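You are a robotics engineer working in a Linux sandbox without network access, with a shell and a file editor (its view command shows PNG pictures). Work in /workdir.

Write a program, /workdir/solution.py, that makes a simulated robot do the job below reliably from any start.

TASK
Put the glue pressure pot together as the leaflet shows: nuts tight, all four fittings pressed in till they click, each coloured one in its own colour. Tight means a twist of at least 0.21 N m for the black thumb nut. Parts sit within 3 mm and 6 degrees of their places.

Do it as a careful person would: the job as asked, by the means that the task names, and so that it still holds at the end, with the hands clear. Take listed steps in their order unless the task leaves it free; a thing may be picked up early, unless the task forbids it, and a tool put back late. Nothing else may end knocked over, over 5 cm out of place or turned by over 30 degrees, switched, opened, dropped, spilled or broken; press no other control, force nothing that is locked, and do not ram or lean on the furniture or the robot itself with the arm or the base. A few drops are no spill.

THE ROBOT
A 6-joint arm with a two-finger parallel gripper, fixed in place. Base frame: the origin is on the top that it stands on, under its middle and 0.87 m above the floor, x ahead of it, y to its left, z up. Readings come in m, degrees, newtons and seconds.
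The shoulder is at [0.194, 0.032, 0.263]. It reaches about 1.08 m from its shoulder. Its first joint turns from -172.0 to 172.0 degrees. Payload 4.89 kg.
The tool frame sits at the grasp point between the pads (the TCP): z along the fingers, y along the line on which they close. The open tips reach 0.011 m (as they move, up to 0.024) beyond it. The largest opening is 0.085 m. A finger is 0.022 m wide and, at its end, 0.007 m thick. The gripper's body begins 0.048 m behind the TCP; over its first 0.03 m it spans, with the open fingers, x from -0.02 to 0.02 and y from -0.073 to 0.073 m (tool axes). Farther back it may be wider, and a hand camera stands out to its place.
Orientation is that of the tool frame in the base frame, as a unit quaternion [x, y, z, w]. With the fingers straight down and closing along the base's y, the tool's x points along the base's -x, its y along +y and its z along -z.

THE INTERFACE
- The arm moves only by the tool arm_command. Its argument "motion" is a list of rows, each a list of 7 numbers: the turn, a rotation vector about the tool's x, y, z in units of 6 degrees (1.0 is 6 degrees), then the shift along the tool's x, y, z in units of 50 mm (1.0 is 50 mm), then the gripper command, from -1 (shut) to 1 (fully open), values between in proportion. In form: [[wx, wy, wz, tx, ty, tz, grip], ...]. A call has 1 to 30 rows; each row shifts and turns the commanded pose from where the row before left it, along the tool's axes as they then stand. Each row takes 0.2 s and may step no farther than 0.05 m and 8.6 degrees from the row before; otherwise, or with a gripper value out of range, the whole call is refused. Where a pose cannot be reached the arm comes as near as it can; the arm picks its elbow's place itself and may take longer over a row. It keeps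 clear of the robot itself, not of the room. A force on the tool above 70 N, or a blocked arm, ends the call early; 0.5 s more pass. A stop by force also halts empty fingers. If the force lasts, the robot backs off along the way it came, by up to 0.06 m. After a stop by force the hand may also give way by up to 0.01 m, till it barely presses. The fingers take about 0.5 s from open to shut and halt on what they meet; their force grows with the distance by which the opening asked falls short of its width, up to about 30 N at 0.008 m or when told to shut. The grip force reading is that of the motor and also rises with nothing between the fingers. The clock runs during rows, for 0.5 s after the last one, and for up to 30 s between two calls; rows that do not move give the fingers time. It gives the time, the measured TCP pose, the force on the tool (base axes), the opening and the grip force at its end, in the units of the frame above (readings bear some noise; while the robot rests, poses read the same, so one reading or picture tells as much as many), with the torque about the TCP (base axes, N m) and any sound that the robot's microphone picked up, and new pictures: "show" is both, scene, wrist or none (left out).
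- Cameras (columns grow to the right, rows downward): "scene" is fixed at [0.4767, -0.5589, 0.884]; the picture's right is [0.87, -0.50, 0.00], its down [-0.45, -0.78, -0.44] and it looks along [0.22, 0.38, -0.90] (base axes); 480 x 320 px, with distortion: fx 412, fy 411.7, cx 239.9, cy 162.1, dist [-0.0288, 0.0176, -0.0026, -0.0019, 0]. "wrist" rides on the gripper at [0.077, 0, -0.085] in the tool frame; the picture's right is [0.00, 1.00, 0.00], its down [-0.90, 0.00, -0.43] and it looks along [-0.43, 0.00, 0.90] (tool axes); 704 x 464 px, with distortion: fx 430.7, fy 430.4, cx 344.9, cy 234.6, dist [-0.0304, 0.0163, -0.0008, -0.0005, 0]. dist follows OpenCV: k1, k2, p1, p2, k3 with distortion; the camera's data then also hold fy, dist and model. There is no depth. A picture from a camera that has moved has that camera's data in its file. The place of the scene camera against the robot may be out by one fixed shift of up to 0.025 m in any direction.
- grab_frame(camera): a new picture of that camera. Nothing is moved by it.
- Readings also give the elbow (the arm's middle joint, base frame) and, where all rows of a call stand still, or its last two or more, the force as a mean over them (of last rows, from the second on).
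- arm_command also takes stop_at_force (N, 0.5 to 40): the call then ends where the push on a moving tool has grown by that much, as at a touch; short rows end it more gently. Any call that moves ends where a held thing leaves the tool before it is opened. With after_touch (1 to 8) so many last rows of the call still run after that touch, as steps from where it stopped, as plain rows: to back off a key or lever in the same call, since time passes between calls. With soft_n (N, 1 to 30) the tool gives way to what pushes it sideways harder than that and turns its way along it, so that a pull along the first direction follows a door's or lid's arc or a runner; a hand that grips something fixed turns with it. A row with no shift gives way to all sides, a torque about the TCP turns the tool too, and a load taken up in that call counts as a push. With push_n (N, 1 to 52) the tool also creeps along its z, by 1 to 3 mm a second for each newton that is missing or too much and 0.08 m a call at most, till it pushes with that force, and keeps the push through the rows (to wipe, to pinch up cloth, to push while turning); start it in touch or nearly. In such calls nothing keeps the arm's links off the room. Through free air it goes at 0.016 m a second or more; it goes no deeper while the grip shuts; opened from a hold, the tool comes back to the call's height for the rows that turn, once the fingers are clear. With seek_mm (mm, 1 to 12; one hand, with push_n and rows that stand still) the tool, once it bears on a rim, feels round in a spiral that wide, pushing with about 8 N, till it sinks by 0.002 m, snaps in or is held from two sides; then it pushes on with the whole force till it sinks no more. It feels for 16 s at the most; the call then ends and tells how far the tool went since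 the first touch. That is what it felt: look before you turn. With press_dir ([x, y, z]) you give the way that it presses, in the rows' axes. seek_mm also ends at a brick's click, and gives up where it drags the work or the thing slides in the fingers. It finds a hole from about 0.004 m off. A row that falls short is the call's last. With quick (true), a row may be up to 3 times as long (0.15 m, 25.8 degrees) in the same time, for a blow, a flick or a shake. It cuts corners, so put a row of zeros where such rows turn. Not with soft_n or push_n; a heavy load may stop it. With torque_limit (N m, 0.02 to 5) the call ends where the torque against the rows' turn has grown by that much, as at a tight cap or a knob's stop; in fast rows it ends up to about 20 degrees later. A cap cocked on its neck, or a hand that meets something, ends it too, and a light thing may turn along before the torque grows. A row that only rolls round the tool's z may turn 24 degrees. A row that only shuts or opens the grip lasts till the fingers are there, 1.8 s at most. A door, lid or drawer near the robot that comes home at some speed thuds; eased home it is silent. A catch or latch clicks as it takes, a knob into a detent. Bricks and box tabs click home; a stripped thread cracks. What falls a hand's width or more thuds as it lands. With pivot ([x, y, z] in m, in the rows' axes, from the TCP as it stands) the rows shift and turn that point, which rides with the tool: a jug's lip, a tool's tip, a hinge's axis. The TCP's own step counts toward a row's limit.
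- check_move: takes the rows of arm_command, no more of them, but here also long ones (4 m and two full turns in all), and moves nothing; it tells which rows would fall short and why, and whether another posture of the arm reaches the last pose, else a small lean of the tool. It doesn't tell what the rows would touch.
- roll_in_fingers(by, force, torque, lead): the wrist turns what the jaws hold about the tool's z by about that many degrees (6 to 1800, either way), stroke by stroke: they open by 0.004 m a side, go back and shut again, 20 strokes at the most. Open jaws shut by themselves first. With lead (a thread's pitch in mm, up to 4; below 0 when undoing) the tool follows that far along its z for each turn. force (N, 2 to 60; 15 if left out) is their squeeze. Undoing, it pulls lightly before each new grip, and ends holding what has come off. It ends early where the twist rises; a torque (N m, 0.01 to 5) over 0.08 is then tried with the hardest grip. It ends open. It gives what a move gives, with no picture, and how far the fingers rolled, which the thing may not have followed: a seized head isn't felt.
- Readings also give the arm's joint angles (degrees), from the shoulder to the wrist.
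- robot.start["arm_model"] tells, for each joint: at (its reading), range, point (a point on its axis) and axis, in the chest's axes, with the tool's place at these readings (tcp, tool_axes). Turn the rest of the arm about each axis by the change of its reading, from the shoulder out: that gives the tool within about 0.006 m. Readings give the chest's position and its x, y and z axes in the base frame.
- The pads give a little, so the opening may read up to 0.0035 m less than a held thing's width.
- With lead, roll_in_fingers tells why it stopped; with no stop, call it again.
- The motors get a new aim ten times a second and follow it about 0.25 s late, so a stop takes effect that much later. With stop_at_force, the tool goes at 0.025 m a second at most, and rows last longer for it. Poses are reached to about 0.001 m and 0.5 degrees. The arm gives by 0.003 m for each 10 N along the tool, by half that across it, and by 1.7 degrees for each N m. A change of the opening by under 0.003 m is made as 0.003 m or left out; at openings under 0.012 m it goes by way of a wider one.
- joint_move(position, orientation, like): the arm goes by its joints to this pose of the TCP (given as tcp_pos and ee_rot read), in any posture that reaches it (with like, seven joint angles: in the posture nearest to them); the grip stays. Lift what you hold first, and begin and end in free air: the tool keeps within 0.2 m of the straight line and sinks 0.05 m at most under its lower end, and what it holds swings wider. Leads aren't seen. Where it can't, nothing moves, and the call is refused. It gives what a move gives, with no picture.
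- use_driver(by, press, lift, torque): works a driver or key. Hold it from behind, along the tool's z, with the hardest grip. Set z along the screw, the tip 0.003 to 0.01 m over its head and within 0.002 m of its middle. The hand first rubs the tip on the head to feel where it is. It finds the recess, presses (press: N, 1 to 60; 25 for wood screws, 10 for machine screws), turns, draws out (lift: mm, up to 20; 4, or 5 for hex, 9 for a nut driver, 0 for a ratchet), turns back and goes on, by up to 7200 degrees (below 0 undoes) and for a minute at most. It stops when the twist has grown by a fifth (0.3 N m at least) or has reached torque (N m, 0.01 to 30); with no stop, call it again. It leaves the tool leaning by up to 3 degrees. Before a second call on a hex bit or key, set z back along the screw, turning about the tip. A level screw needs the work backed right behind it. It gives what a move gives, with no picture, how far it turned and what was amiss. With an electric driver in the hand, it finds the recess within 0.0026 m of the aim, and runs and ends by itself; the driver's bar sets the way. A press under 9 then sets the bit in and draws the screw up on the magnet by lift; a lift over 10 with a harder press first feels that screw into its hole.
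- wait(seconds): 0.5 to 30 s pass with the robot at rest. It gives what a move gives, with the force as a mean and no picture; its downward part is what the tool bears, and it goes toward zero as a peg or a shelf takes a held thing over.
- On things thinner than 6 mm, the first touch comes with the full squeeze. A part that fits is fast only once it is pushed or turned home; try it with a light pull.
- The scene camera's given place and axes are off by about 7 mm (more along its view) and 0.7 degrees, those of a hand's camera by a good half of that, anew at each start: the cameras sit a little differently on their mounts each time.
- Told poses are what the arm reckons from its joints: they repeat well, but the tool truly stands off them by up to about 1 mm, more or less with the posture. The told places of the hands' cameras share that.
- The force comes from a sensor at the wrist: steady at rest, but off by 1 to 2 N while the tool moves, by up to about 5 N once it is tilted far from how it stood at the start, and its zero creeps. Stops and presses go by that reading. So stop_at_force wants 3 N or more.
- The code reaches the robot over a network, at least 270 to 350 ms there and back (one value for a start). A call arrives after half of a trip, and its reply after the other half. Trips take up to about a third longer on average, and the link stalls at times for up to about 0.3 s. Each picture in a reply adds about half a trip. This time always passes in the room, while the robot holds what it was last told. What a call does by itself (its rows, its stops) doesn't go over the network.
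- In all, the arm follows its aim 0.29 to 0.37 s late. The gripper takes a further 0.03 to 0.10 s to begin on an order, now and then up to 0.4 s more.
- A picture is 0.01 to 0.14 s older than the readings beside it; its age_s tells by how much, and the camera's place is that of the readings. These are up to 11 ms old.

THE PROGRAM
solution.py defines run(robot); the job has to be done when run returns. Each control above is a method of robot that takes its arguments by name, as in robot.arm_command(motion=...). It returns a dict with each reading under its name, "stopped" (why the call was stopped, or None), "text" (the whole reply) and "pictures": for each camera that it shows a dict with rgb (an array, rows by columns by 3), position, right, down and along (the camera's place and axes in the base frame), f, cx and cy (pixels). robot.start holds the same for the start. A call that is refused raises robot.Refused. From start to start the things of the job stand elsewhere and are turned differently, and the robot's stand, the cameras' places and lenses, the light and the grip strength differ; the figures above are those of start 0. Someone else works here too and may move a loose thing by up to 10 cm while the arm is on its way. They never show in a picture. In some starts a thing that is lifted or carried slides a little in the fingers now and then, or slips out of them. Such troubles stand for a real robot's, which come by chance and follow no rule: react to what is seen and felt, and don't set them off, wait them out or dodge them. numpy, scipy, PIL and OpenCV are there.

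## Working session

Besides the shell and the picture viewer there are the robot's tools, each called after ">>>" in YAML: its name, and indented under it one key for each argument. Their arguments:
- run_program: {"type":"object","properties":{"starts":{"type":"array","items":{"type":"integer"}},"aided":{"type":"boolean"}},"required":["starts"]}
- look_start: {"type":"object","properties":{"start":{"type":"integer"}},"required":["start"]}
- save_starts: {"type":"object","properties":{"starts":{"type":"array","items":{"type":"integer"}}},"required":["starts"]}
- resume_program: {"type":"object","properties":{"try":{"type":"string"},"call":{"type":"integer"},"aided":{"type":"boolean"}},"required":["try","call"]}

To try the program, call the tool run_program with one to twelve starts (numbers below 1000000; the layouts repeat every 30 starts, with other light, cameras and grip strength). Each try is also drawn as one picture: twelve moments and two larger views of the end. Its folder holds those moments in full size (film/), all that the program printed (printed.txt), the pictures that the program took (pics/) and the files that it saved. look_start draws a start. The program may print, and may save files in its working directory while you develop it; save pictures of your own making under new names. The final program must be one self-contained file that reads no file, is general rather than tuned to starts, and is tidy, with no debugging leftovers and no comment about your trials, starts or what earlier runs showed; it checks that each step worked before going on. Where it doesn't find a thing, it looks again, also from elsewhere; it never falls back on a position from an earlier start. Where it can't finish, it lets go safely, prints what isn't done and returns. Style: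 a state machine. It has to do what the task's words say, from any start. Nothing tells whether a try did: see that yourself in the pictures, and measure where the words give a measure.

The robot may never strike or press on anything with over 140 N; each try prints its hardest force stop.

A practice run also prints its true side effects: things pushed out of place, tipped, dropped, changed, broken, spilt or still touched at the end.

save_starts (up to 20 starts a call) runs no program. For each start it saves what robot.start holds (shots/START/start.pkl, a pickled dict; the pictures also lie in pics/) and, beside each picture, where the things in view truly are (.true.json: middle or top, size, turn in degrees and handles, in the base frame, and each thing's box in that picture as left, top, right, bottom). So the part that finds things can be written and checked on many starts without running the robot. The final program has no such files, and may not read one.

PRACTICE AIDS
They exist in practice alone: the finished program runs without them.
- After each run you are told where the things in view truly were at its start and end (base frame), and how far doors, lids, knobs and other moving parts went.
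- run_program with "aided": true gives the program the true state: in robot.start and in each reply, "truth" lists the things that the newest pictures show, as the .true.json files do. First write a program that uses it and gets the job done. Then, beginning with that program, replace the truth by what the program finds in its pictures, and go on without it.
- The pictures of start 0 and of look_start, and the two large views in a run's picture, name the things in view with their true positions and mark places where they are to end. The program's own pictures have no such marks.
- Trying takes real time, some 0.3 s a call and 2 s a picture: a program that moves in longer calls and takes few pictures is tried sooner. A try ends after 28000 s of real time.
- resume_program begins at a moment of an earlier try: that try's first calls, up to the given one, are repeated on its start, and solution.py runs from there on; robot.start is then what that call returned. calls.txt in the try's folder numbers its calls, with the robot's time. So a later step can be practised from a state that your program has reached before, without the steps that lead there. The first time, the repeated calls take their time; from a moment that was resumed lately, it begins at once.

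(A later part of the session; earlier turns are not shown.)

```bash
cd /workdir && cat src/f_bench.py
```

```text
# ---------------------------------------------------------------- what stands on the bench

@dataclass(eq=False)
class Part:
    kind: Kind
    pose: Pose

    @property
    def middle(self):
        return self.pose(self.kind.shape.middle)

    @property
    def foot(self):
        """The point under its middle, on what it rests on."""
        return np.r_[self.middle[:2], self.pose(self.kind.shape.hull)[:, 2].min()]

    @property
    def top(self):
        return self.pose(self.kind.shape.hull)[:, 2].max()


def towers(shape, pose, skirt):
    """Upright tubes that enclose a shape, and reach down below its pieces by the skirt."""
    if pose.tilt > 10:
        middle, hull = pose(shape.middle), pose(shape.hull)
        return [[*middle[:2], 0, np.linalg.norm((hull - middle)[:, :2], axis=1).max(), -9, hull[:, 2].max()]]
    tops = pose(shape.table[:, [0, 1, 5]])
    return np.c_[tops[:, :2], shape.table[:, 2:4], pose.pos[2] + shape.table[:, 4] - skirt, tops[:, 2]]


class Bench:
    def __init__(self, floor):
        self.floor = floor                  # the level of the boards
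        self.pot = None
        self.fitted = []                    # parts, posed in the pot's frame
        self.loose = []
        self.homes = []                     # the loose parts as they first stood
        self.leaflet = np.zeros((0, 6))

    @property
    def assembly(self):
        return [Part(POT, self.pot)] + [Part(part.kind, self.pot @ part.pose) for part in self.fitted] if self.pot else []

    def things(self, but=None):
        """(shape, pose) of all that is known, but for one part."""
        return ([(part.kind.shape, part.pose) for part in self.assembly + self.loose if part is not but]
                + [(home.kind.holder, home.pose) for home in self.homes if home.kind.holder])

    def around(self, place, reach=0.12, but=None):
        return [(shape, pose) for shape, pose in self.things(but) if length((pose.pos - place)[:2]) < reach + shape.radius]

    def tubes(self, floor=None, but=None, skirt=9.0):
        """All that the hand has to keep clear of, coming from above."""
        ground = [[0, 0, 0, 9, -9, self.floor if floor is None else floor]]
        return np.concatenate([ground, self.leaflet, *(towers(*thing, skirt) for thing in self.things(but))])

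    def way_out(self, points):
        """The level shift that takes points out from under the lugs of the pot."""
        local = points - self.pot.pos if self.pot else np.zeros((0, 3))
        radial = np.hypot(local[:, 0], local[:, 1])
        under = local[(local[:, 2] < 95 * MM) & (radial > 52 * MM) & (radial < 92 * MM)] * [1, 1, 0]
        if not len(under):
            return np.zeros(3)
        way = unit(under.mean(0))
        return way * (95 * MM - (under @ way).min())

    def ledges(self, views, part):
        """Tubes on the wood round a part that lies lower than the boards, for that may be the edge of one."""
        cells = np.r_[part.middle[:2], self.floor] + disc(0.056, 4 * MM)
        seen, wooden = np.zeros(len(cells), bool), np.full(len(cells), part.foot[2] < self.floor - 4 * MM)
        for view in views:
            v, u, shows = view.pixels(cells)
            shows &= view.unhidden(cells, self.around(part.middle))
            seen, wooden = seen | shows, wooden & ((view.tint[v, u, 0] > 0) | ~shows)
        return np.reshape([[x, y, 0, 2.5 * MM, -9, z] for x, y, z in cells[seen & wooden]], (-1, 6))

    def note(self, kind, pose):
        """Enter a loose part, in place of any of its kind that was known there."""
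        part = Part(kind, pose)
        self.loose = [other for other in self.loose
                      if other.kind is not kind or length(other.middle - part.middle) > 1.5 * kind.shape.radius] + [part]
        return part

    def has_fitted(self, part):
        return any(other.kind is part.kind and length(other.middle - part.middle) < 14 * MM for other in self.assembly)

    def take_stock(self, views, kind, count):
        """Enter the parts of a kind that the views agree on best."""
        self.loose = [part for part in self.loose if part.kind is not kind]
        place, others = np.r_[self.pot.pos[:2], self.floor], self.things()
        leads = [pose for view in views for rating, pose in distinct(kind, find(view, kind, place, 0.6, count=count + 3))
                 if rating > 0.6 * kind.sure and all(length((pose.pos - at.pos)[:2]) > shape.radius for shape, at in others)]
        agreed = distinct(kind, [triangulate(views, kind, pose, others) for pose in leads])
        return len([self.note(kind, pose) for rating, pose in agreed[:count] if rating > 0.6 * kind.sure])

    def map_leaflet(self, views, paper):
        """Fence off the largest patch of the bench that has the tint of paper in every view of it."""
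        line = np.arange(-0.7, 0.7, 0.02)
        cells = self.pot.pos + np.stack(np.meshgrid(line, line, [0.0]), -1)[:, :, 0]
        seen, pale = np.zeros(cells.shape[:2], bool), np.ones(cells.shape[:2], bool)
        for view in views:
            v, u, shows = view.pixels(cells)
            share = cv2.blur((np.linalg.norm(view.tint - paper, axis=2) < 0.13).astype(np.float32), (15, 15))
            seen, pale = seen | shows, pale & ((share[v, u] > 0.3) | ~shows)
        count, labels, sizes, _ = cv2.connectedComponentsWithStats((seen & pale).astype(np.uint8), connectivity=4)
        if count > 1 and sizes[1:, 4].max() > 80:
            patch = (labels == 1 + sizes[1:, 4].argmax()).astype(np.uint8)
            depth = cv2.distanceTransform(cv2.morphologyEx(patch, cv2.MORPH_CLOSE, np.ones((3, 3))), cv2.DIST_L2, 3) * 0.02
            self.leaflet = np.array([[*cell[:2], 0, 0.015, -9, cell[2] + min(LEAFLET_HEIGHT, 3 * inside)]
                                     for cell, inside in zip(cells[depth > 0], depth[depth > 0])])


# ---------------------------------------------------------------- choosing how to hold a part

STEEPEST = 62
HOVER = 12 * MM
LINK_RADIUS = 55 * MM


@dataclass(frozen=True)
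class Berth:
    """A place to bring a part to. Lengths are in mm."""
    pose: Pose
    entry: float = 0    # how far above it the part has to be in line
    drop: float = 0     # from how far above it the part may be let go
    tilt: float = 0     # by how many degrees its top leans toward the pose's yaw
    final: bool = False


def cramp(gap):
    """What a narrow gap costs, as against degrees of lean."""
    return math.inf if gap < 1.0 * MM else max(0.0, 6 - gap / MM) ** 2


def hover(tool, points, part):
    """The pose from which the hand comes straight down over a part."""
    return tool + UP * (part.top + HOVER - tool(points)[:, 2].min())


def grasps(part):
    """(cost, tool pose) for the ways to hold a part between the pads, with the finger tips off what it rests on."""
    kind, pose, lowest = part.kind, part.pose, part.foot[2] + 1.5 * MM
    if 8 < pose.tilt < 172:
        pitch = 90 if abs(pose.tilt - 90) < 6 and kind is not RISER else 180
        yaws, rolls = bearing_of(pose.axis) + np.arange(0, 360, pitch), range(-60, 61, 12)
    else:
        pitch = kind.period if 0 < kind.period < 100 else 15
        yaws, rolls = pose.yaw + np.arange(pitch / 2, 360, pitch), [0]
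    for yaw, lean, roll in itertools.product(yaws, range(-60, 49, 4), rolls):
        rot = turn(pose.axis * roll * DEG) @ hand(yaw, lean)
        span = kind.span(Pose(rot=rot.T @ pose.rot))
        endwise, end = span == kind.shape.height, tip(span)
        if endwise and roll or abs(rot[2, 1]) > 0.5 or slant(rot) > STEEPEST:
            continue
        place = part.middle if endwise else pose(UP * kind.hold * MM)
        corners = [[x, y, end] for x in (-11 * MM, 11 * MM) for y in (-span / 2 - 14 * MM, span / 2 + 14 * MM)]
        upward = unit(UP - rot[:, 1] * rot[2, 1])
        for side, (shift, spare) in itertools.product({kind.aside, -kind.aside}, ((0, 0), (5, 0), (-5, 0), (0, 6))):
            tool = Pose(place + rot @ [shift * MM, side * MM, kind.reach * MM - end], rot)
            sunk = lowest + spare * MM - tool(corners)[:, 2].min()
            if sunk > 0 and lean and not shift:
                tool += rot[:, 0] * np.clip(sunk / rot[2, 0], -7 * MM, 7 * MM)
                sunk -= 7 * MM * abs(rot[2, 0])
            tool += upward * max(sunk, 0) / upward[2]
            if not (shift or spare or roll) or tool.inverse(place)[2] < end - 1.5 * MM:
                yield slant(rot) + 15 * endwise + 2 * (abs(shift) + spare) + 30 * abs(rot[2, 1]), tool


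def placings(kind, grip, berth):
    """(cost, pose) for the ways to turn a part, held as grip tells, at a berth."""
    rot = hand(0) @ grip.rot
    yaw = bearing_of(rot[:, 2])
    rot = turn(align(rot[:, 2], about_z(yaw) @ turn([0, berth.tilt * DEG, 0]) @ UP)) @ rot
    yaw = yaw if berth.tilt else Pose(rot=rot).yaw
    for spin in range(0, 360, 360 if kind is LID else 15):
        turned = about_z(berth.pose.yaw + spin - yaw) @ rot
        askew = berth.final and spin % (360 if kind is GAUGE else kind.period or 15) > 0
        yield (4 * (berth.tilt - kind.rests[1]) + 0.4 * abs(wrap(spin)) if berth.tilt else 40 * askew,
               Pose(berth.pose.pos - Part(kind, Pose(rot=turned)).foot, turned))


class Planner:
    def __init__(self, bench, kinematics):
        self.bench, self.kinematics = bench, kinematics

    def posture(self, tool):
        """The joint angles for a pose, or None if the arm does not get there or would touch something."""
        within = length((tool(UP * -0.2) - self.kinematics.points[0])[:2]) < 1.0
        joints = self.kinematics.solve(tool) if within else None
        padded = self.bench.tubes() * [1, 1, 0, 1, 1, 1] + [0, 0, 0, LINK_RADIUS, 0, LINK_RADIUS]
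        return joints if joints is not None and clearance(self.kinematics.spine(joints), padded) > 0 else None

    def placing(self, kind, grip, berths, tool, but=None, steady=0.02):
        """(cost, berth, pose of the part) for the best way to bring it to one of the berths, or None."""
        options, best = [], (math.inf,)
        for berth in berths:
            for cost, pose in placings(kind, grip, berth):
                goal = pose @ grip.inverse
                lean = slant(goal.rot)
                if lean > (12 if berth.final and kind is NUT else STEEPEST):
                    break
                cost += lean + steady * length(turn_of(goal.rot @ tool.rot.T)) / DEG + 30 * length(goal.pos - tool.pos)
                options.append((cost, berth, pose, goal))
        tubes = self.bench.tubes(but=but) if options else None
        for cost, berth, pose, goal in sorted(options, key=lambda option: option[0]):
            if cost >= best[0]:
                break
            points = goal(hand_points(kind.loosened(grip)))
            cost += cramp(clearance(points + UP * berth.drop * MM, tubes))
            if cost < best[0] and not berth.final:
                cost += 2 * max(0, tubes[0, 5] - points[:, 2].min()) / MM
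                cost += cramp(clearance((pose + UP * (berth.entry + 6 * bool(berth.entry)) * MM)(kind.shape.hull), tubes[1:]))
            joints = self.posture(goal) if cost < best[0] else None
            if joints is not None and not (berth.final and kind is NUT and joints[5] > self.kinematics.limits[5, 1] - 255 * DEG):
                best = cost, berth, pose
        return best if best[0] < math.inf else None

    def grasp(self, part, berths, shunned, ledges):
        """The best tool pose to take a part with so that it can be brought to one of the berths, or None."""
        kind, bench, best, onward = part.kind, self.bench, (math.inf, None), {}
        outward, ground = self.kinematics.bearing(part.middle), part.foot[2] - 6 * MM
        towering, overhanging = bench.tubes(ground, part), bench.tubes(ground, part, part.top - ground + HOVER)
        options = [(cost + 0.04 * abs(wrap(split(tool.rot)[0] - outward))
                    + 60 * sum(abs(tool.rot[:, 1] @ line) > 0.9 for line in shunned), tool) for cost, tool in grasps(part)]
        for cost, tool in sorted(options, key=lambda option: option[0]):
            if cost >= best[0]:
                break
            grip = tool.inverse @ part.pose
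            points = hand_points(kind.spread(grip))
            cost += cramp(clearance(tool(points), overhanging))
            if cost < best[0]:
                above = hover(tool, points, part)(points)
                cost += cramp(min(clearance(grip.inverse(points), kind.shape.table),
                                  clearance(above + bench.way_out(above), towering)))
            if cost < best[0] and len(ledges):
                cost += min(30, cramp(clearance(tool(points), ledges) + 3 * MM))
            if cost < best[0] and self.posture(tool) is not None:
                alike = tuple(np.r_[grip.rot.ravel(), 100 * grip.pos].round(1) if berths[0].final else grip.axis.round(1))
                if alike not in onward:
                    onward[alike] = self.placing(kind, grip, berths, tool, part)
                if onward[alike] and cost + onward[alike][0] / 2 < best[0]:
                    best = cost + onward[alike][0] / 2, tool
        return best[1]

    def viewpoint(self, target, yaw, distance, lean, points):
        """A free pose from which the camera sees the target, as near as can be to the one asked for."""
        outward, tubes = self.kinematics.bearing(target), self.bench.tubes()
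        for farther, outward_lean, swing in itertools.product((1, 1.25, 1.6), (0, 10, 20, 30, 40, -10), (0, 20, -20, 40, -40)):
            rot = turn(heading(outward - 90) * outward_lean * DEG) @ hand(outward + yaw + swing, lean)
            tool = Pose(target - rot @ (SIGHT * distance * farther + CAMERA), rot)
            if clearance(tool(points), tubes) > 15 * MM and self.posture(tool) is not None:
                return tool
        raise Setback('there is no free place to look from')
```

```bash
cd /workdir && cat src/d_vision.py src/e_arm.py
```

```text
# ---------------------------------------------------------------- seeing

def ramp(value, low, high):
    return np.clip((value - low) / (high - low), 0, 1)


class View:
    """A picture without its distortion, with the camera's place and what the fingers cover."""

    def __init__(self, picture, mount=Pose(), tool=None, width=None):
        self.lens = np.array([[picture['f'], 0, picture['cx']], [0, picture['fy'], picture['cy']], [0, 0, 1]])
        self.rows, self.columns = picture['rgb'].shape[:2]
        maps = cv2.initUndistortRectifyMap(self.lens, np.array(picture['dist'], float), None, self.lens,
                                           (self.columns, self.rows), cv2.CV_32FC1)
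        self.rgb = cv2.remap(picture['rgb'], *maps, cv2.INTER_CUBIC, borderMode=cv2.BORDER_REPLICATE)
        axes = np.array([picture[name] for name in ('right', 'down', 'along')]).T
        self.told = Pose(picture['position'], Rotation.from_matrix(axes).as_matrix())
        self.camera = self.told @ mount
        self.tool, self.width = tool, width

    @property
    def smooth(self):
        return cv2.GaussianBlur(self.rgb.astype(np.float32), (0, 0), 0.7)

    @cached_property
    def shade(self):
        return np.sqrt(self.smooth + 8)

    @cached_property
    def edges(self):
        """For eight directions, how surely an edge runs across each pixel (0 to 1)."""
        dx, dy = (cv2.Sobel(self.shade, -1, *order, scale=1 / 8) for order in ((1, 0), (0, 1)))
        across = [np.linalg.norm(dx * math.cos(a) + dy * math.sin(a), axis=2) for a in np.arange(8) * math.pi / 8]
        sharp = [np.maximum(across[k] - across[k - 4] - 0.02, 0) for k in range(8)]
        return np.array([cv2.GaussianBlur(s / (s + 0.12), (0, 0), 0.8) for s in sharp], np.float16)

    @cached_property
    def tint(self):
        """The logarithms of red and of blue against green."""
        logs = np.log(self.smooth + 6)
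        return logs[..., ::2] - logs[..., 1:2]

    @cached_property
    def colours(self):
        """How well each pixel fits each of the COLOURS (0 to 1)."""
        warm, cool, light = self.tint[..., 0], self.tint[..., 1], self.smooth.max(axis=2)
        light = light / np.percentile(light, 65)
        red, blue, yellow = ramp(warm + cool / 2, 0.2, 0.38), ramp(cool, 0.08, 0.2), ramp(-cool, 0.55, 0.75)
        grey = ramp(np.hypot(warm - 0.05, cool + 0.06), 0.3, 0.17)
        return np.array([red, blue, yellow * (1 - red), ramp(-warm, 0.04, 0.14) * ramp(cool, -0.17, -0.08) * (1 - blue),
                         grey * ramp(light, 0.25, 0.45),
                         np.maximum(ramp(light, 0.48, 0.33), grey * ramp(light, 0.9, 0.68)) * (1 - red) * (1 - blue),
                         ramp(light, 0.9, 0.65) * (1 - red) * (1 - blue)], np.float16)

    @cached_property
    def covered(self):
        """The depth from which on the fingers cover each pixel."""
        depth = np.full((self.rows, self.columns), np.inf, np.float32)
        if self.tool is not None:
            for box in finger_boxes(self.width):
                limits = np.reshape(box[:6], (3, 2)) + [-0.7, 0.7]
                corners = self.tool(np.stack(np.meshgrid(*limits), -1).reshape(-1, 3) * MM)
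                mask = np.zeros(depth.shape, np.uint8)
                cv2.fillConvexPoly(mask, cv2.convexHull(self.project(corners)[0].round().astype(np.int32)), 1)
                v, u = np.nonzero(mask)
                rays = np.c_[u, v, np.ones(len(u))] @ (self.tool.rot.T @ self.camera.rot @ np.linalg.inv(self.lens)).T
                near = ((limits.T[:, None] * MM - self.tool.inverse(self.camera.pos)) / (rays + 1e-9)).min(0).max(1)
                depth[v, u] = np.minimum(depth[v, u], near)
        return depth

    def project(self, points):
        local = (points - self.camera.pos) @ (self.camera.rot @ self.lens.T)
        depth = np.maximum(local[..., 2], 1e-3)
        return local[..., :2] / depth[..., None], depth

    def pixels(self, points):
        """The row and column of each point, and whether it shows in the picture."""
        uv, depth = self.project(points)
        u, v = np.moveaxis(uv + 0.5, -1, 0).astype(int)
        inside = (u > 3) & (u < self.columns - 4) & (v > 3) & (v < self.rows - 4)
        u, v = u * inside, v * inside
        return v, u, inside & (depth < self.covered[v, u])

    def normals(self, points, directions):
        along = unit(self.project(points + directions * 0.2 * MM)[0] - self.project(points)[0])
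        return np.c_[along[:, 1], -along[:, 0]]

    def unhidden(self, points, others):
        free = np.ones(len(points), bool)
        for shape, pose in others:
            free &= ~shape.hides(pose.inverse(points), pose.inverse(self.camera.pos))
        return free

    def outline(self, shape, pose, others=()):
        rows = shape.outline(pose.inverse(self.camera.pos))
        rows = rows[self.unhidden(pose(rows[:, :3]), others)]
        points = pose(rows[:, :3])
        return points, self.normals(points, rows[:, 3:] @ pose.rot.T)

    def rate(self, shape, pose, shifts=np.zeros((1, 3)), others=(), most=400, coloured=True):
        """How well the picture shows the shape at a pose, moved by each of the shifts (0 to 1)."""
        points, normals = self.outline(shape, pose, others)
        skin = shape.surface(pose.inverse(self.camera.pos))
        skin = skin[self.unhidden(pose(skin[:, :3]), others)]
        slants = np.round(np.arctan2(normals[:, 1], normals[:, 0]) / math.pi * 8).astype(int) % 8
        score = np.ones(len(shifts))
        cues = (self.edges, slants, points), (self.colours, skin[:, 6].astype(int), pose(skin[:, :3]))
        for maps, layers, spots in cues[:1 + coloured]:
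            chosen = np.random.default_rng(0).permutation(len(spots))[:most]
            v, u, shows = self.pixels(spots[chosen] + shifts[:, None])
            score *= (maps[layers[chosen], v, u] * shows).sum(1, dtype=np.float32) / np.maximum(shows.sum(1), 0.6 * len(chosen) + 1)
        return score

    def credit(self, kind, pose, others=()):
        """The rating of a part at a pose, less for what carries on all round it in the same colour."""
        ring = disc(1, 0.125)
        ring = ring[np.linalg.norm(ring, axis=1) > 0.87] @ self.camera.rot.T * 1.75 * kind.size * MM
        v, u, shows = self.pixels(pose(np.array(kind.patch) * MM) + ring)
        halo = (self.colours[COLOURS.index(kind.colour)][v, u] * shows).sum(dtype=float) / max(shows.sum(), 1)
        return float(self.rate(kind.shape, pose, others=others)[0]) * (1 - halo)

    def match(self, shape, pose, window, others=()):
        """Outline points, how far off the picture's edge is at each (px), its weight, and px per m of movement."""
        points, normals = self.outline(shape, pose, others)
        shows = self.pixels(points)[2]
        points, normals = points[shows], normals[shows]
        if not len(points):
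            return points, np.zeros(0), np.zeros(0), points
        uv, depth = self.project(points)
        steps = np.arange(-window - 1, window + 1.1, 0.5)
        line = (uv[:, None] + normals[:, None] * steps[:, None]).astype(np.float32)
        profile = cv2.remap(self.shade, line, None, cv2.INTER_CUBIC, borderMode=cv2.BORDER_REPLICATE)
        slope = np.linalg.norm(profile[:, 2:] - profile[:, :-2], axis=2)
        left, middle, right = slope[:, :-2], slope[:, 1:-1], slope[:, 2:]
        strength = middle ** 2 / (middle ** 2 + 0.2) * (middle >= left) * (middle > right)
        best = np.arange(len(uv)), np.argmax(strength * np.exp(-0.7 * (steps[2:-2] / window) ** 2), axis=1)
        offset = steps[2:-2][best[1]] + 0.25 * ((left - right) / np.minimum(left - 2 * middle + right, -1e-6))[best].clip(-1, 1)
        gain = np.c_[normals, -(normals * uv).sum(1)] @ self.lens @ self.camera.rot.T / depth[:, None]
        return points, offset, strength[best], gain

    def support(self, shape, pose, others=()):
        """For each point of the outline that shows, how surely an edge lies on it (0 to 1)."""
        _, offset, weight, _ = self.match(shape, pose, 3, others)
        return np.r_[weight * np.exp(-(offset / 1.2) ** 2), 0]


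def spots(view, kind, centre, reach, count):
    """Rays toward the likeliest patches of a part's colour that are within reach of a place."""
    shrink = max(1.0, kind.size * MM * view.lens[0, 0] / view.project(centre)[1] / 3)
    colour = np.float32(view.colours[COLOURS.index(kind.colour)] * np.isinf(view.covered))
    colour = cv2.resize(colour, None, fx=1 / shrink, fy=1 / shrink, interpolation=cv2.INTER_AREA)
    stands_out = np.subtract(*(cv2.GaussianBlur(colour, (0, 0), blur, borderType=cv2.BORDER_CONSTANT) for blur in (2.2, 6)))
    v, u = np.nonzero((stands_out == cv2.dilate(stands_out, np.ones((5, 5)))) & (stands_out > 0.012))
    rays = unit(np.c_[(u + 0.5) * shrink, (v + 0.5) * shrink, np.ones(len(u))] @ np.linalg.inv(view.lens).T) @ view.camera.rot.T
    near = (np.linalg.norm(np.cross(rays, centre - view.camera.pos), axis=1) < reach) & (rays[:, 2] < -0.3)
    return rays[near][np.argsort(-stands_out[v, u][near])[:count]]


def ranked(entries):
    return sorted(entries, key=lambda entry: -entry[0])


def attitudes(kind, tilt):
    """Orientations to try for a part that rests with this tilt."""
    step = min(15, 0.35 / kind.shape.radius)
    yaws = np.arange(0, 360, step) if tilt % 180 else np.arange(0, kind.period or 1, min(step, kind.period / 4 or 1))
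    return [about_z(yaw) @ turn([0, tilt * DEG, 0]) for yaw in yaws]


def settle(view, shape, pose, across, along, others=(), most=150, coloured=True):
    """The best-rated pose within a distance across the line of sight and another along it, with its rating."""
    sight = pose(shape.middle) - view.camera.pos
    pixel = length(sight) / view.lens[0, 0]
    deeper = length(sight) * 3 * pixel / shape.radius
    depths = np.arange(-(along // deeper), along // deeper + 1) * deeper
    shifts = disc(across, max(1.5 * pixel, across / 16)) @ turn(align(UP, -unit(sight))).T
    shifts = (shifts + depths[:, None, None] * unit(sight)).reshape(-1, 3)
    scores = view.rate(shape, pose, shifts, others, most, coloured)
    return scores.max(), pose + shifts[scores.argmax()]


def find(view, kind, place, reach, spread=12 * MM, tilts=(0,), others=(), count=5):
    """(rating, pose) for parts of a kind that rest within reach of a place and about at its height, best first."""
    shape, patch, found = kind.shape, np.array(kind.patch) * MM, []
    for ray in spots(view, kind, place + UP * patch[2] * (max(tilts) == 0), reach + kind.size * MM, count):
        def placed(rot):
            height = place[2] + ((patch - shape.hull) @ rot[2]).max()
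            pose = Pose(view.camera.pos + ray * (height - view.camera.pos[2]) / ray[2] - rot @ patch, rot)
            return settle(view, shape, pose, 0.8 * kind.size * MM, spread, others, 80)

        trials = [trial for tilt in tilts for trial in ranked(map(placed, attitudes(kind, tilt)))[:1 + 3 // len(tilts)]]
        for _, pose in ranked(trials)[:6]:
            pose = settle(view, shape, pose, kind.size * MM / 8, 10 * MM, others)[1]
            lean = 0.01 if pose.tilt % 180 < 1 else 6
            pose = fit([view], shape, pose, (3, 3, 1.5, lean, lean, 6), others)
            found.append((view.credit(kind, pose, others), pose))
    return ranked(found)


def distinct(kind, found):
    """Of these (rating, pose), the best one at each place, best first."""
    kept = []
    for rating, pose in ranked(found):
        if all(length((pose(kind.shape.middle) - other(kind.shape.middle))[:2]) > 1.5 * kind.shape.radius for _, other in kept):
            kept.append((rating, pose))
    return kept


def triangulate(views, kind, pose, others=()):
    """(rating, pose) for a part that one of the views has shown, going by all views that it lies in."""
    shape = kind.shape
    views = [view for view in views if view.pixels(pose(shape.hull))[2].mean() > 0.7
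             and view.unhidden(pose(shape.hull), others).mean() > 0.5]
    if not views:
        return 0.0, pose
    sight = unit(pose(shape.middle) - max(views, key=lambda view: view.rate(shape, pose)[0]).camera.pos)
    shifts = (disc(2 * MM, MM)[:, None] + np.arange(-16, 16.1, 1)[:, None] * sight * MM).reshape(-1, 3)
    pose += shifts[sum(view.rate(shape, pose, shifts, others, 150) for view in views).argmax()]
    lean = 0.01 if min(pose.tilt, 180 - pose.tilt) < 1 else 6
    pose = fit(views, shape, pose, (3, 3, 3, lean, lean, 6), others, windows=(3, 2, 2, 1.5, 1.5))
    return np.mean([view.credit(kind, pose, others) for view in views]), pose


def identify(views, kind, place, tilts, others):
    """(rating, pose) for the part near a place. Of poses that fit alike, it takes that which accounts for more edges."""
    def evidence(entry):
        return entry[0] * math.sqrt(sum(view.pixels(view.outline(kind.shape, entry[1], others)[0])[2].sum() for view in views))

    leads = [pose for view in views
             for _, pose in find(view, kind, place, 0.03, tilts=tilts, others=others, count=3)[:2 + len(tilts) // 3]]
    return max((triangulate(views, kind, pose, others) for pose in leads), key=evidence, default=(0, None))


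def needle_yaw(view, pose):
    """The yaw of an upright gauge, told by its red needle."""
    lines = list(itertools.product(range(360), np.arange(-1.5, 1.6, 0.25)))
    points = np.array([np.c_[4:13, [aside] * 9, [43] * 9] @ about_z(angle).T for angle, aside in lines]) * MM
    redness = cv2.remap(view.tint, view.project(pose.pos + points)[0].astype(np.float32), None, cv2.INTER_LINEAR)[..., 0]
    return lines[redness.mean(axis=1).argmax()][0] - NEEDLE


def twist(view, shape, pose, others=()):
    """The small spin about its own axis with which a part's outline fits best, in degrees."""
    return max(range(-25, 26), key=lambda spin: view.rate(shape, pose.spun(spin), others=others, coloured=False)[0])


def in_hand(view, kind, expected):
    """How well a held part shows, and its pose; it may have slid, tipped or spun between the pads."""
    found = [slid(view, kind, expected)]
    if kind is LID:
        spin = wrap(found[0][1].yaw + twist(view, kind.shape, found[0][1]) - expected.yaw)
        found.append(slid(view, kind, expected.spun(spin)))
    return max(found, key=lambda entry: entry[0])


def slid(view, kind, expected):
    """The same, for a part that has spun but little."""
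    shape, tool, trials = kind.shape, view.tool, []
    pads = tool(UP * (tip(view.width) - 6 * MM))
    slides = np.stack(np.meshgrid(np.arange(-14, 14.1, 0.5), 0, np.arange(-4, 16, 0.5)), -1).reshape(-1, 3)
    droops = np.arange(-6, 10, 1.5) * np.sign(tool.inverse(expected.pos)[1]) if kind is GASKET else [0]
    spins = np.arange(-2, 3) * kind.period / 5 if 0 < kind.period < 100 else [0]
    for angle in np.arange(-18, 19, 2 if shape.radius > 0.03 else 3):
        poses = [expected.turned(tool.rot @ [droop * DEG, angle * DEG, 0], pads).spun(spin)
                 for droop in droops for spin in spins]
        scores = np.array([view.rate(shape, pose, slides @ tool.rot.T * MM, most=120, coloured=False) for pose in poses])
        scores *= 1 - 0.008 * np.linalg.norm(slides, axis=1)
        which, slide = np.unravel_index(scores.argmax(), scores.shape)
        trials.append(poses[which] + tool.rot @ slides[slide] * MM)
    rated = []
    for pose in trials + [expected]:
        slack = (1.5, 0.5, 1.5, 3 if kind is GASKET else 1, 2, 3)
        pose = fit([view], shape, pose, slack, axes=tool.rot, expected=expected, windows=(5, 4, 3, 2, 2))
        support = view.support(shape, pose)
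        moved = length(pose(shape.middle) - expected(shape.middle)) / MM + length(align(pose.axis, expected.axis)) / DEG
        rated.append(((support - 0.25).sum() * (1 - 0.06 * math.log(1 + moved / 2)), support.mean(), pose))
    return max(rated, key=lambda entry: entry[0])[1:]


def equations(views, shape, pose, centre, window, others):
    """Weighted edge offsets, and how they change with the part's pose and with the camera's mount."""
    rows = []
    for view in views:
        points, offset, weight, gain = view.match(shape, pose, window, others)
        weight = np.sqrt(weight / (1 + (offset / (0.35 * window)) ** 2) ** 2)
        mount = -np.c_[gain @ view.camera.rot, np.cross(points - view.camera.pos, gain) @ view.camera.rot]
        rows.append(np.c_[offset, gain, np.cross(points - centre, gain), mount] * weight[:, None])
    rows = np.concatenate(rows)
    return rows[:, 0], rows[:, 1:7], rows[:, 7:]


def fit(views, shape, pose, slack, others=(), axes=np.eye(3), expected=None, windows=(4, 3, 2, 2, 1.5, 1.5)):
    """The pose that lays the outline on the pictures' edges; slack is its usual error (mm, degrees) along the axes."""
    scale = np.kron(np.eye(2), axes) * (np.array(slack) * np.repeat([MM, DEG], 3))
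    expected = expected or pose
    for window in windows:
        centre = pose(shape.middle)
        moved = np.linalg.solve(scale, np.r_[centre - expected(shape.middle), align(expected.axis, pose.axis)])
        pull = 4 / (1 + (moved / 3) ** 2)
        offset, change, _ = equations(views, shape, pose, centre, window, others)
        change = change @ scale
        step = scale @ np.linalg.solve(change.T @ change + np.diag(pull), change.T @ offset - pull * moved)
        pose = pose.turned(step[3:], centre) + step[:3]
    return pose


def calibrate(views, shape, pose, mount, windows):
    """The camera's true place on the hand, and the pose of a level part that all the views show."""
    for window in windows:
        for view in views:
            view.camera = view.told @ mount
        offset, change, remount = equations(views, shape, pose, pose.pos, window, ())
        step = np.linalg.lstsq(np.c_[change[:, [0, 1, 2, 5]], remount], offset, rcond=None)[0]
        pose = pose.turned(UP * step[3], pose.pos) + step[:3]
        mount = mount @ Pose(step[4:7], turn(step[7:]))
    return mount, pose


# ---------------------------------------------------------------- moving

class Setback(Exception):
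    """Something did not go as planned; the step has to be taken up again."""


class Kinematics:
    """Tells which poses the arm reaches, and with which joint angles (radians)."""
    MARGIN = np.array([3, 3, 10, 5, 3, 8]) * DEG

    def __init__(self, start):
        model = start['arm_model']
        self.used = np.any(model['axis'], axis=1)
        self.zero, self.limits = np.radians(model['at'])[self.used], np.radians(model['range'])[self.used]
        self.points = np.array(model['point'])[self.used] + start['chest position']
        self.axes = unit(np.array(model['axis'], float)[self.used])
        self.tool = Pose(np.add(model['tcp'], start['chest position']),
                         Rotation.from_matrix(np.transpose(model['tool_axes'])).as_matrix())

    def bearing(self, place):
        return bearing_of(place - self.points[0])

    def forward(self, joints):
        link, points, axes = Pose(), [], []
        for point, axis, angle in zip(self.points, self.axes, joints - self.zero):
            points.append(link(point))
            axes.append(link.rot @ axis)
            link = link @ Pose().turned(axis * angle, point)
        return link @ self.tool, np.array(points), np.array(axes)

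    def spine(self, joints):
        """Points along the middle of the forearm and the wrist."""
        _, points, axes = self.forward(joints)
        bend = points[4] + axes[4] * (axes[4] @ (points[5] - points[4]))
        chain = [*points[2:5], bend, points[5]]
        return np.concatenate([np.linspace(a, b, 7) for a, b in zip(chain, chain[1:])])

    def solve(self, goal):
        """The joint angles for a pose, with the elbow up, or None if it is out of reach."""
        swing = (self.bearing(goal.pos) - self.bearing(self.tool.pos)) * DEG
        roll = swing - (split(goal.rot)[0] - split(self.tool.rot)[0]) * DEG
        joints = np.r_[self.zero[0] + swing, np.array([40, 95, 140]) * DEG, self.zero[4], self.zero[5] + roll]
        for _ in range(20):
            tool, points, axes = self.forward(joints)
            error = np.r_[goal.pos - tool.pos, 0.3 * cv2.Rodrigues(goal.rot @ tool.rot.T)[0].ravel()]
            if length(error) < 0.3 * MM:
                joints[5] = wrap(joints[5], 2 * math.pi)
                inside = (joints > self.limits[:, 0] + self.MARGIN) & (joints < self.limits[:, 1] - self.MARGIN)
                return joints if inside.all() else None
            change = np.r_[np.cross(axes, tool.pos - points).T, 0.3 * axes.T]
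            step = np.linalg.solve(change.T @ change + 1e-5 * np.eye(6), change.T @ error)
            joints += step * min(1.0, 0.4 / np.abs(step).max())
            joints[2] = max(joints[2], self.limits[2, 0])
        return None


def between(start, goal, pace=0.04):
    """The poses of a straight move, one to a row."""
    swing = turn_of(goal.rot @ start.rot.T)
    count = max(1, math.ceil(length(goal.pos - start.pos) / pace), math.ceil(length(swing) / (7.6 * DEG)))
    return [Pose(start.pos + (goal.pos - start.pos) * share, turn(swing * share) @ start.rot)
            for share in np.arange(1, count + 1) / count]


class Arm:
    def __init__(self, robot):
        self.robot, self.kinematics, self.mount = robot, Kinematics(robot.start), Pose()
        self.opening, self.holding, self.clicked = WIDEST, 0.0, False
        self.read(robot.start)

    def read(self, reply):
        """Take in a reply, and notice if what the fingers held is gone."""
        self.reply, self.width = reply, reply['gripper_width']
        self.tool = Pose(reply['tcp_pos'], Rotation.from_quat(reply['ee_rot']).as_matrix())
        self.joints = np.radians(reply['joint angles'])[self.kinematics.used]
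        self.clicked |= any(line.startswith('heard') and ('snap' in line or 'click' in line)
                            for line in reply['text'].splitlines())
        if self.holding and (self.width < self.holding / 2 or 'left the tool' in (reply['stopped'] or '')):
            self.holding = 0.0
            raise Setback('the part slipped out of the fingers')
        return reply

    def follow(self, poses, show='none', **options):
        """Pass through poses, one to a row. Tells whether something stopped the arm."""
        for first in range(0, len(poses), 30):
            chain = [self.tool] + poses[first:first + 30]
            steps = [a.inverse @ b for a, b in zip(chain, chain[1:])]
            rows = [np.r_[turn_of(step.rot) / DEG / 6, step.pos / 0.05, 2 * self.opening / WIDEST - 1].tolist() for step in steps]
            self.read(self.robot.arm_command(motion=rows, show=show if first + 30 >= len(poses) else 'none', **options))
            if self.reply['stopped'] or length(self.tool.pos - chain[-1].pos) > 25 * MM:
                return bool(self.reply['stopped'])
        return False

    def arrive(self, poses, look):
        """Pass through poses and make sure of the last; gives the camera's view from there if asked."""
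        for way in (poses, poses[-1:]):
            stopped = self.follow(way + way[-1:] * (3 if look else 1), 'wrist' if look else 'none')
            short = length(self.tool.pos - way[-1].pos)
            if stopped or short > 25 * MM:
                break
            if short < 5 * MM:
                return View(self.reply['pictures']['wrist'], self.mount, self.tool, self.width) if look else None
        raise Setback('the arm did not get where it was going')

    def glide(self, goal, look=False):
        return self.arrive(between(self.tool, goal, 0.02), look)

    def travel(self, goal, points, tubes, look=False):
        """Go up, across and down to a pose, as low as the points on the tool can pass over the tubes."""
        (yaw, lean), (goal_yaw, goal_lean) = split(self.tool.rot), split(goal.rot)
        joints = self.kinematics.solve(goal)
        if joints is None:
            raise Setback('a pose is out of reach')
        unwound = ((joints - self.joints) @ [1, 0, 0, 0, 0, -1]) / DEG
        swing = unwound + wrap(goal_yaw - yaw - unwound)
        count = math.ceil(max(length(goal.pos - self.tool.pos) / 0.03, math.hypot(swing, length(goal_lean - lean) / DEG) / 7, 1))
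        way = [Pose(self.tool.pos + (goal.pos - self.tool.pos) * share,
                    turn(lean + (goal_lean - lean) * share) @ hand(yaw + swing * share))
               for share in np.linspace(0, 1, count + 1)]
        levels = np.array([pose.pos[2] + headroom(pose(points), tubes) for pose in way])
        levels = np.minimum(np.maximum.accumulate(levels), np.maximum.accumulate(levels[::-1])[::-1])
        way = [pose + UP * (level - pose.pos[2]) for pose, level in zip(way, levels)]
        across = [pose for a, b in zip(way, way[1:]) for pose in between(a, b)]
        return self.arrive(between(self.tool, way[0], 0.025) + way[:1] + across + way[-1:] + between(way[-1], goal, 0.025), look)

    def feel(self, goal, force, pace=3 * MM):
        """Move up or down to a pose until the push grows by this force. Tells whether it did."""
        start = goal + UP * (self.tool.pos[2] - goal.pos[2])
        return self.follow([start] + between(start, goal, pace), stop_at_force=force)

    def grip(self, opening):
        self.opening = opening
        self.follow([self.tool] * 2)

    def let_go(self, opening):
        self.holding = 0.0
        self.grip(opening)

    def seek(self, way):
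        """Feel round for the hole or the stud that the held part has just missed."""
        self.follow([self.tool] * 3, push_n=8, seek_mm=4, press_dir=(way @ self.tool.rot).tolist())

    def screw(self, degrees, pose):
        """Turn a held nut down about its own axis in one stroke, under a light push."""
        local = self.tool.inverse @ pose
        rows = [[*(-local.axis * 8 / 6).tolist(), 0, 0, 0, -1]] * round(degrees / 8)
        self.read(self.robot.arm_command(motion=rows, show='none', pivot=local.pos.tolist(), push_n=5,
                                         press_dir=(-local.axis).tolist(), soft_n=2, torque_limit=0.15))

    def roll(self, degrees, torque):
        """Run a nut down stroke by stroke. Gives the degrees rolled, and whether the twist reached the torque."""
        reply = self.read(self.robot.roll_in_fingers(by=degrees, force=20, torque=torque, lead=THREAD))
        self.opening = self.width
        return abs(reply['fingers rolled']), 'torque asked for' in (reply['stopped'] or '')
```

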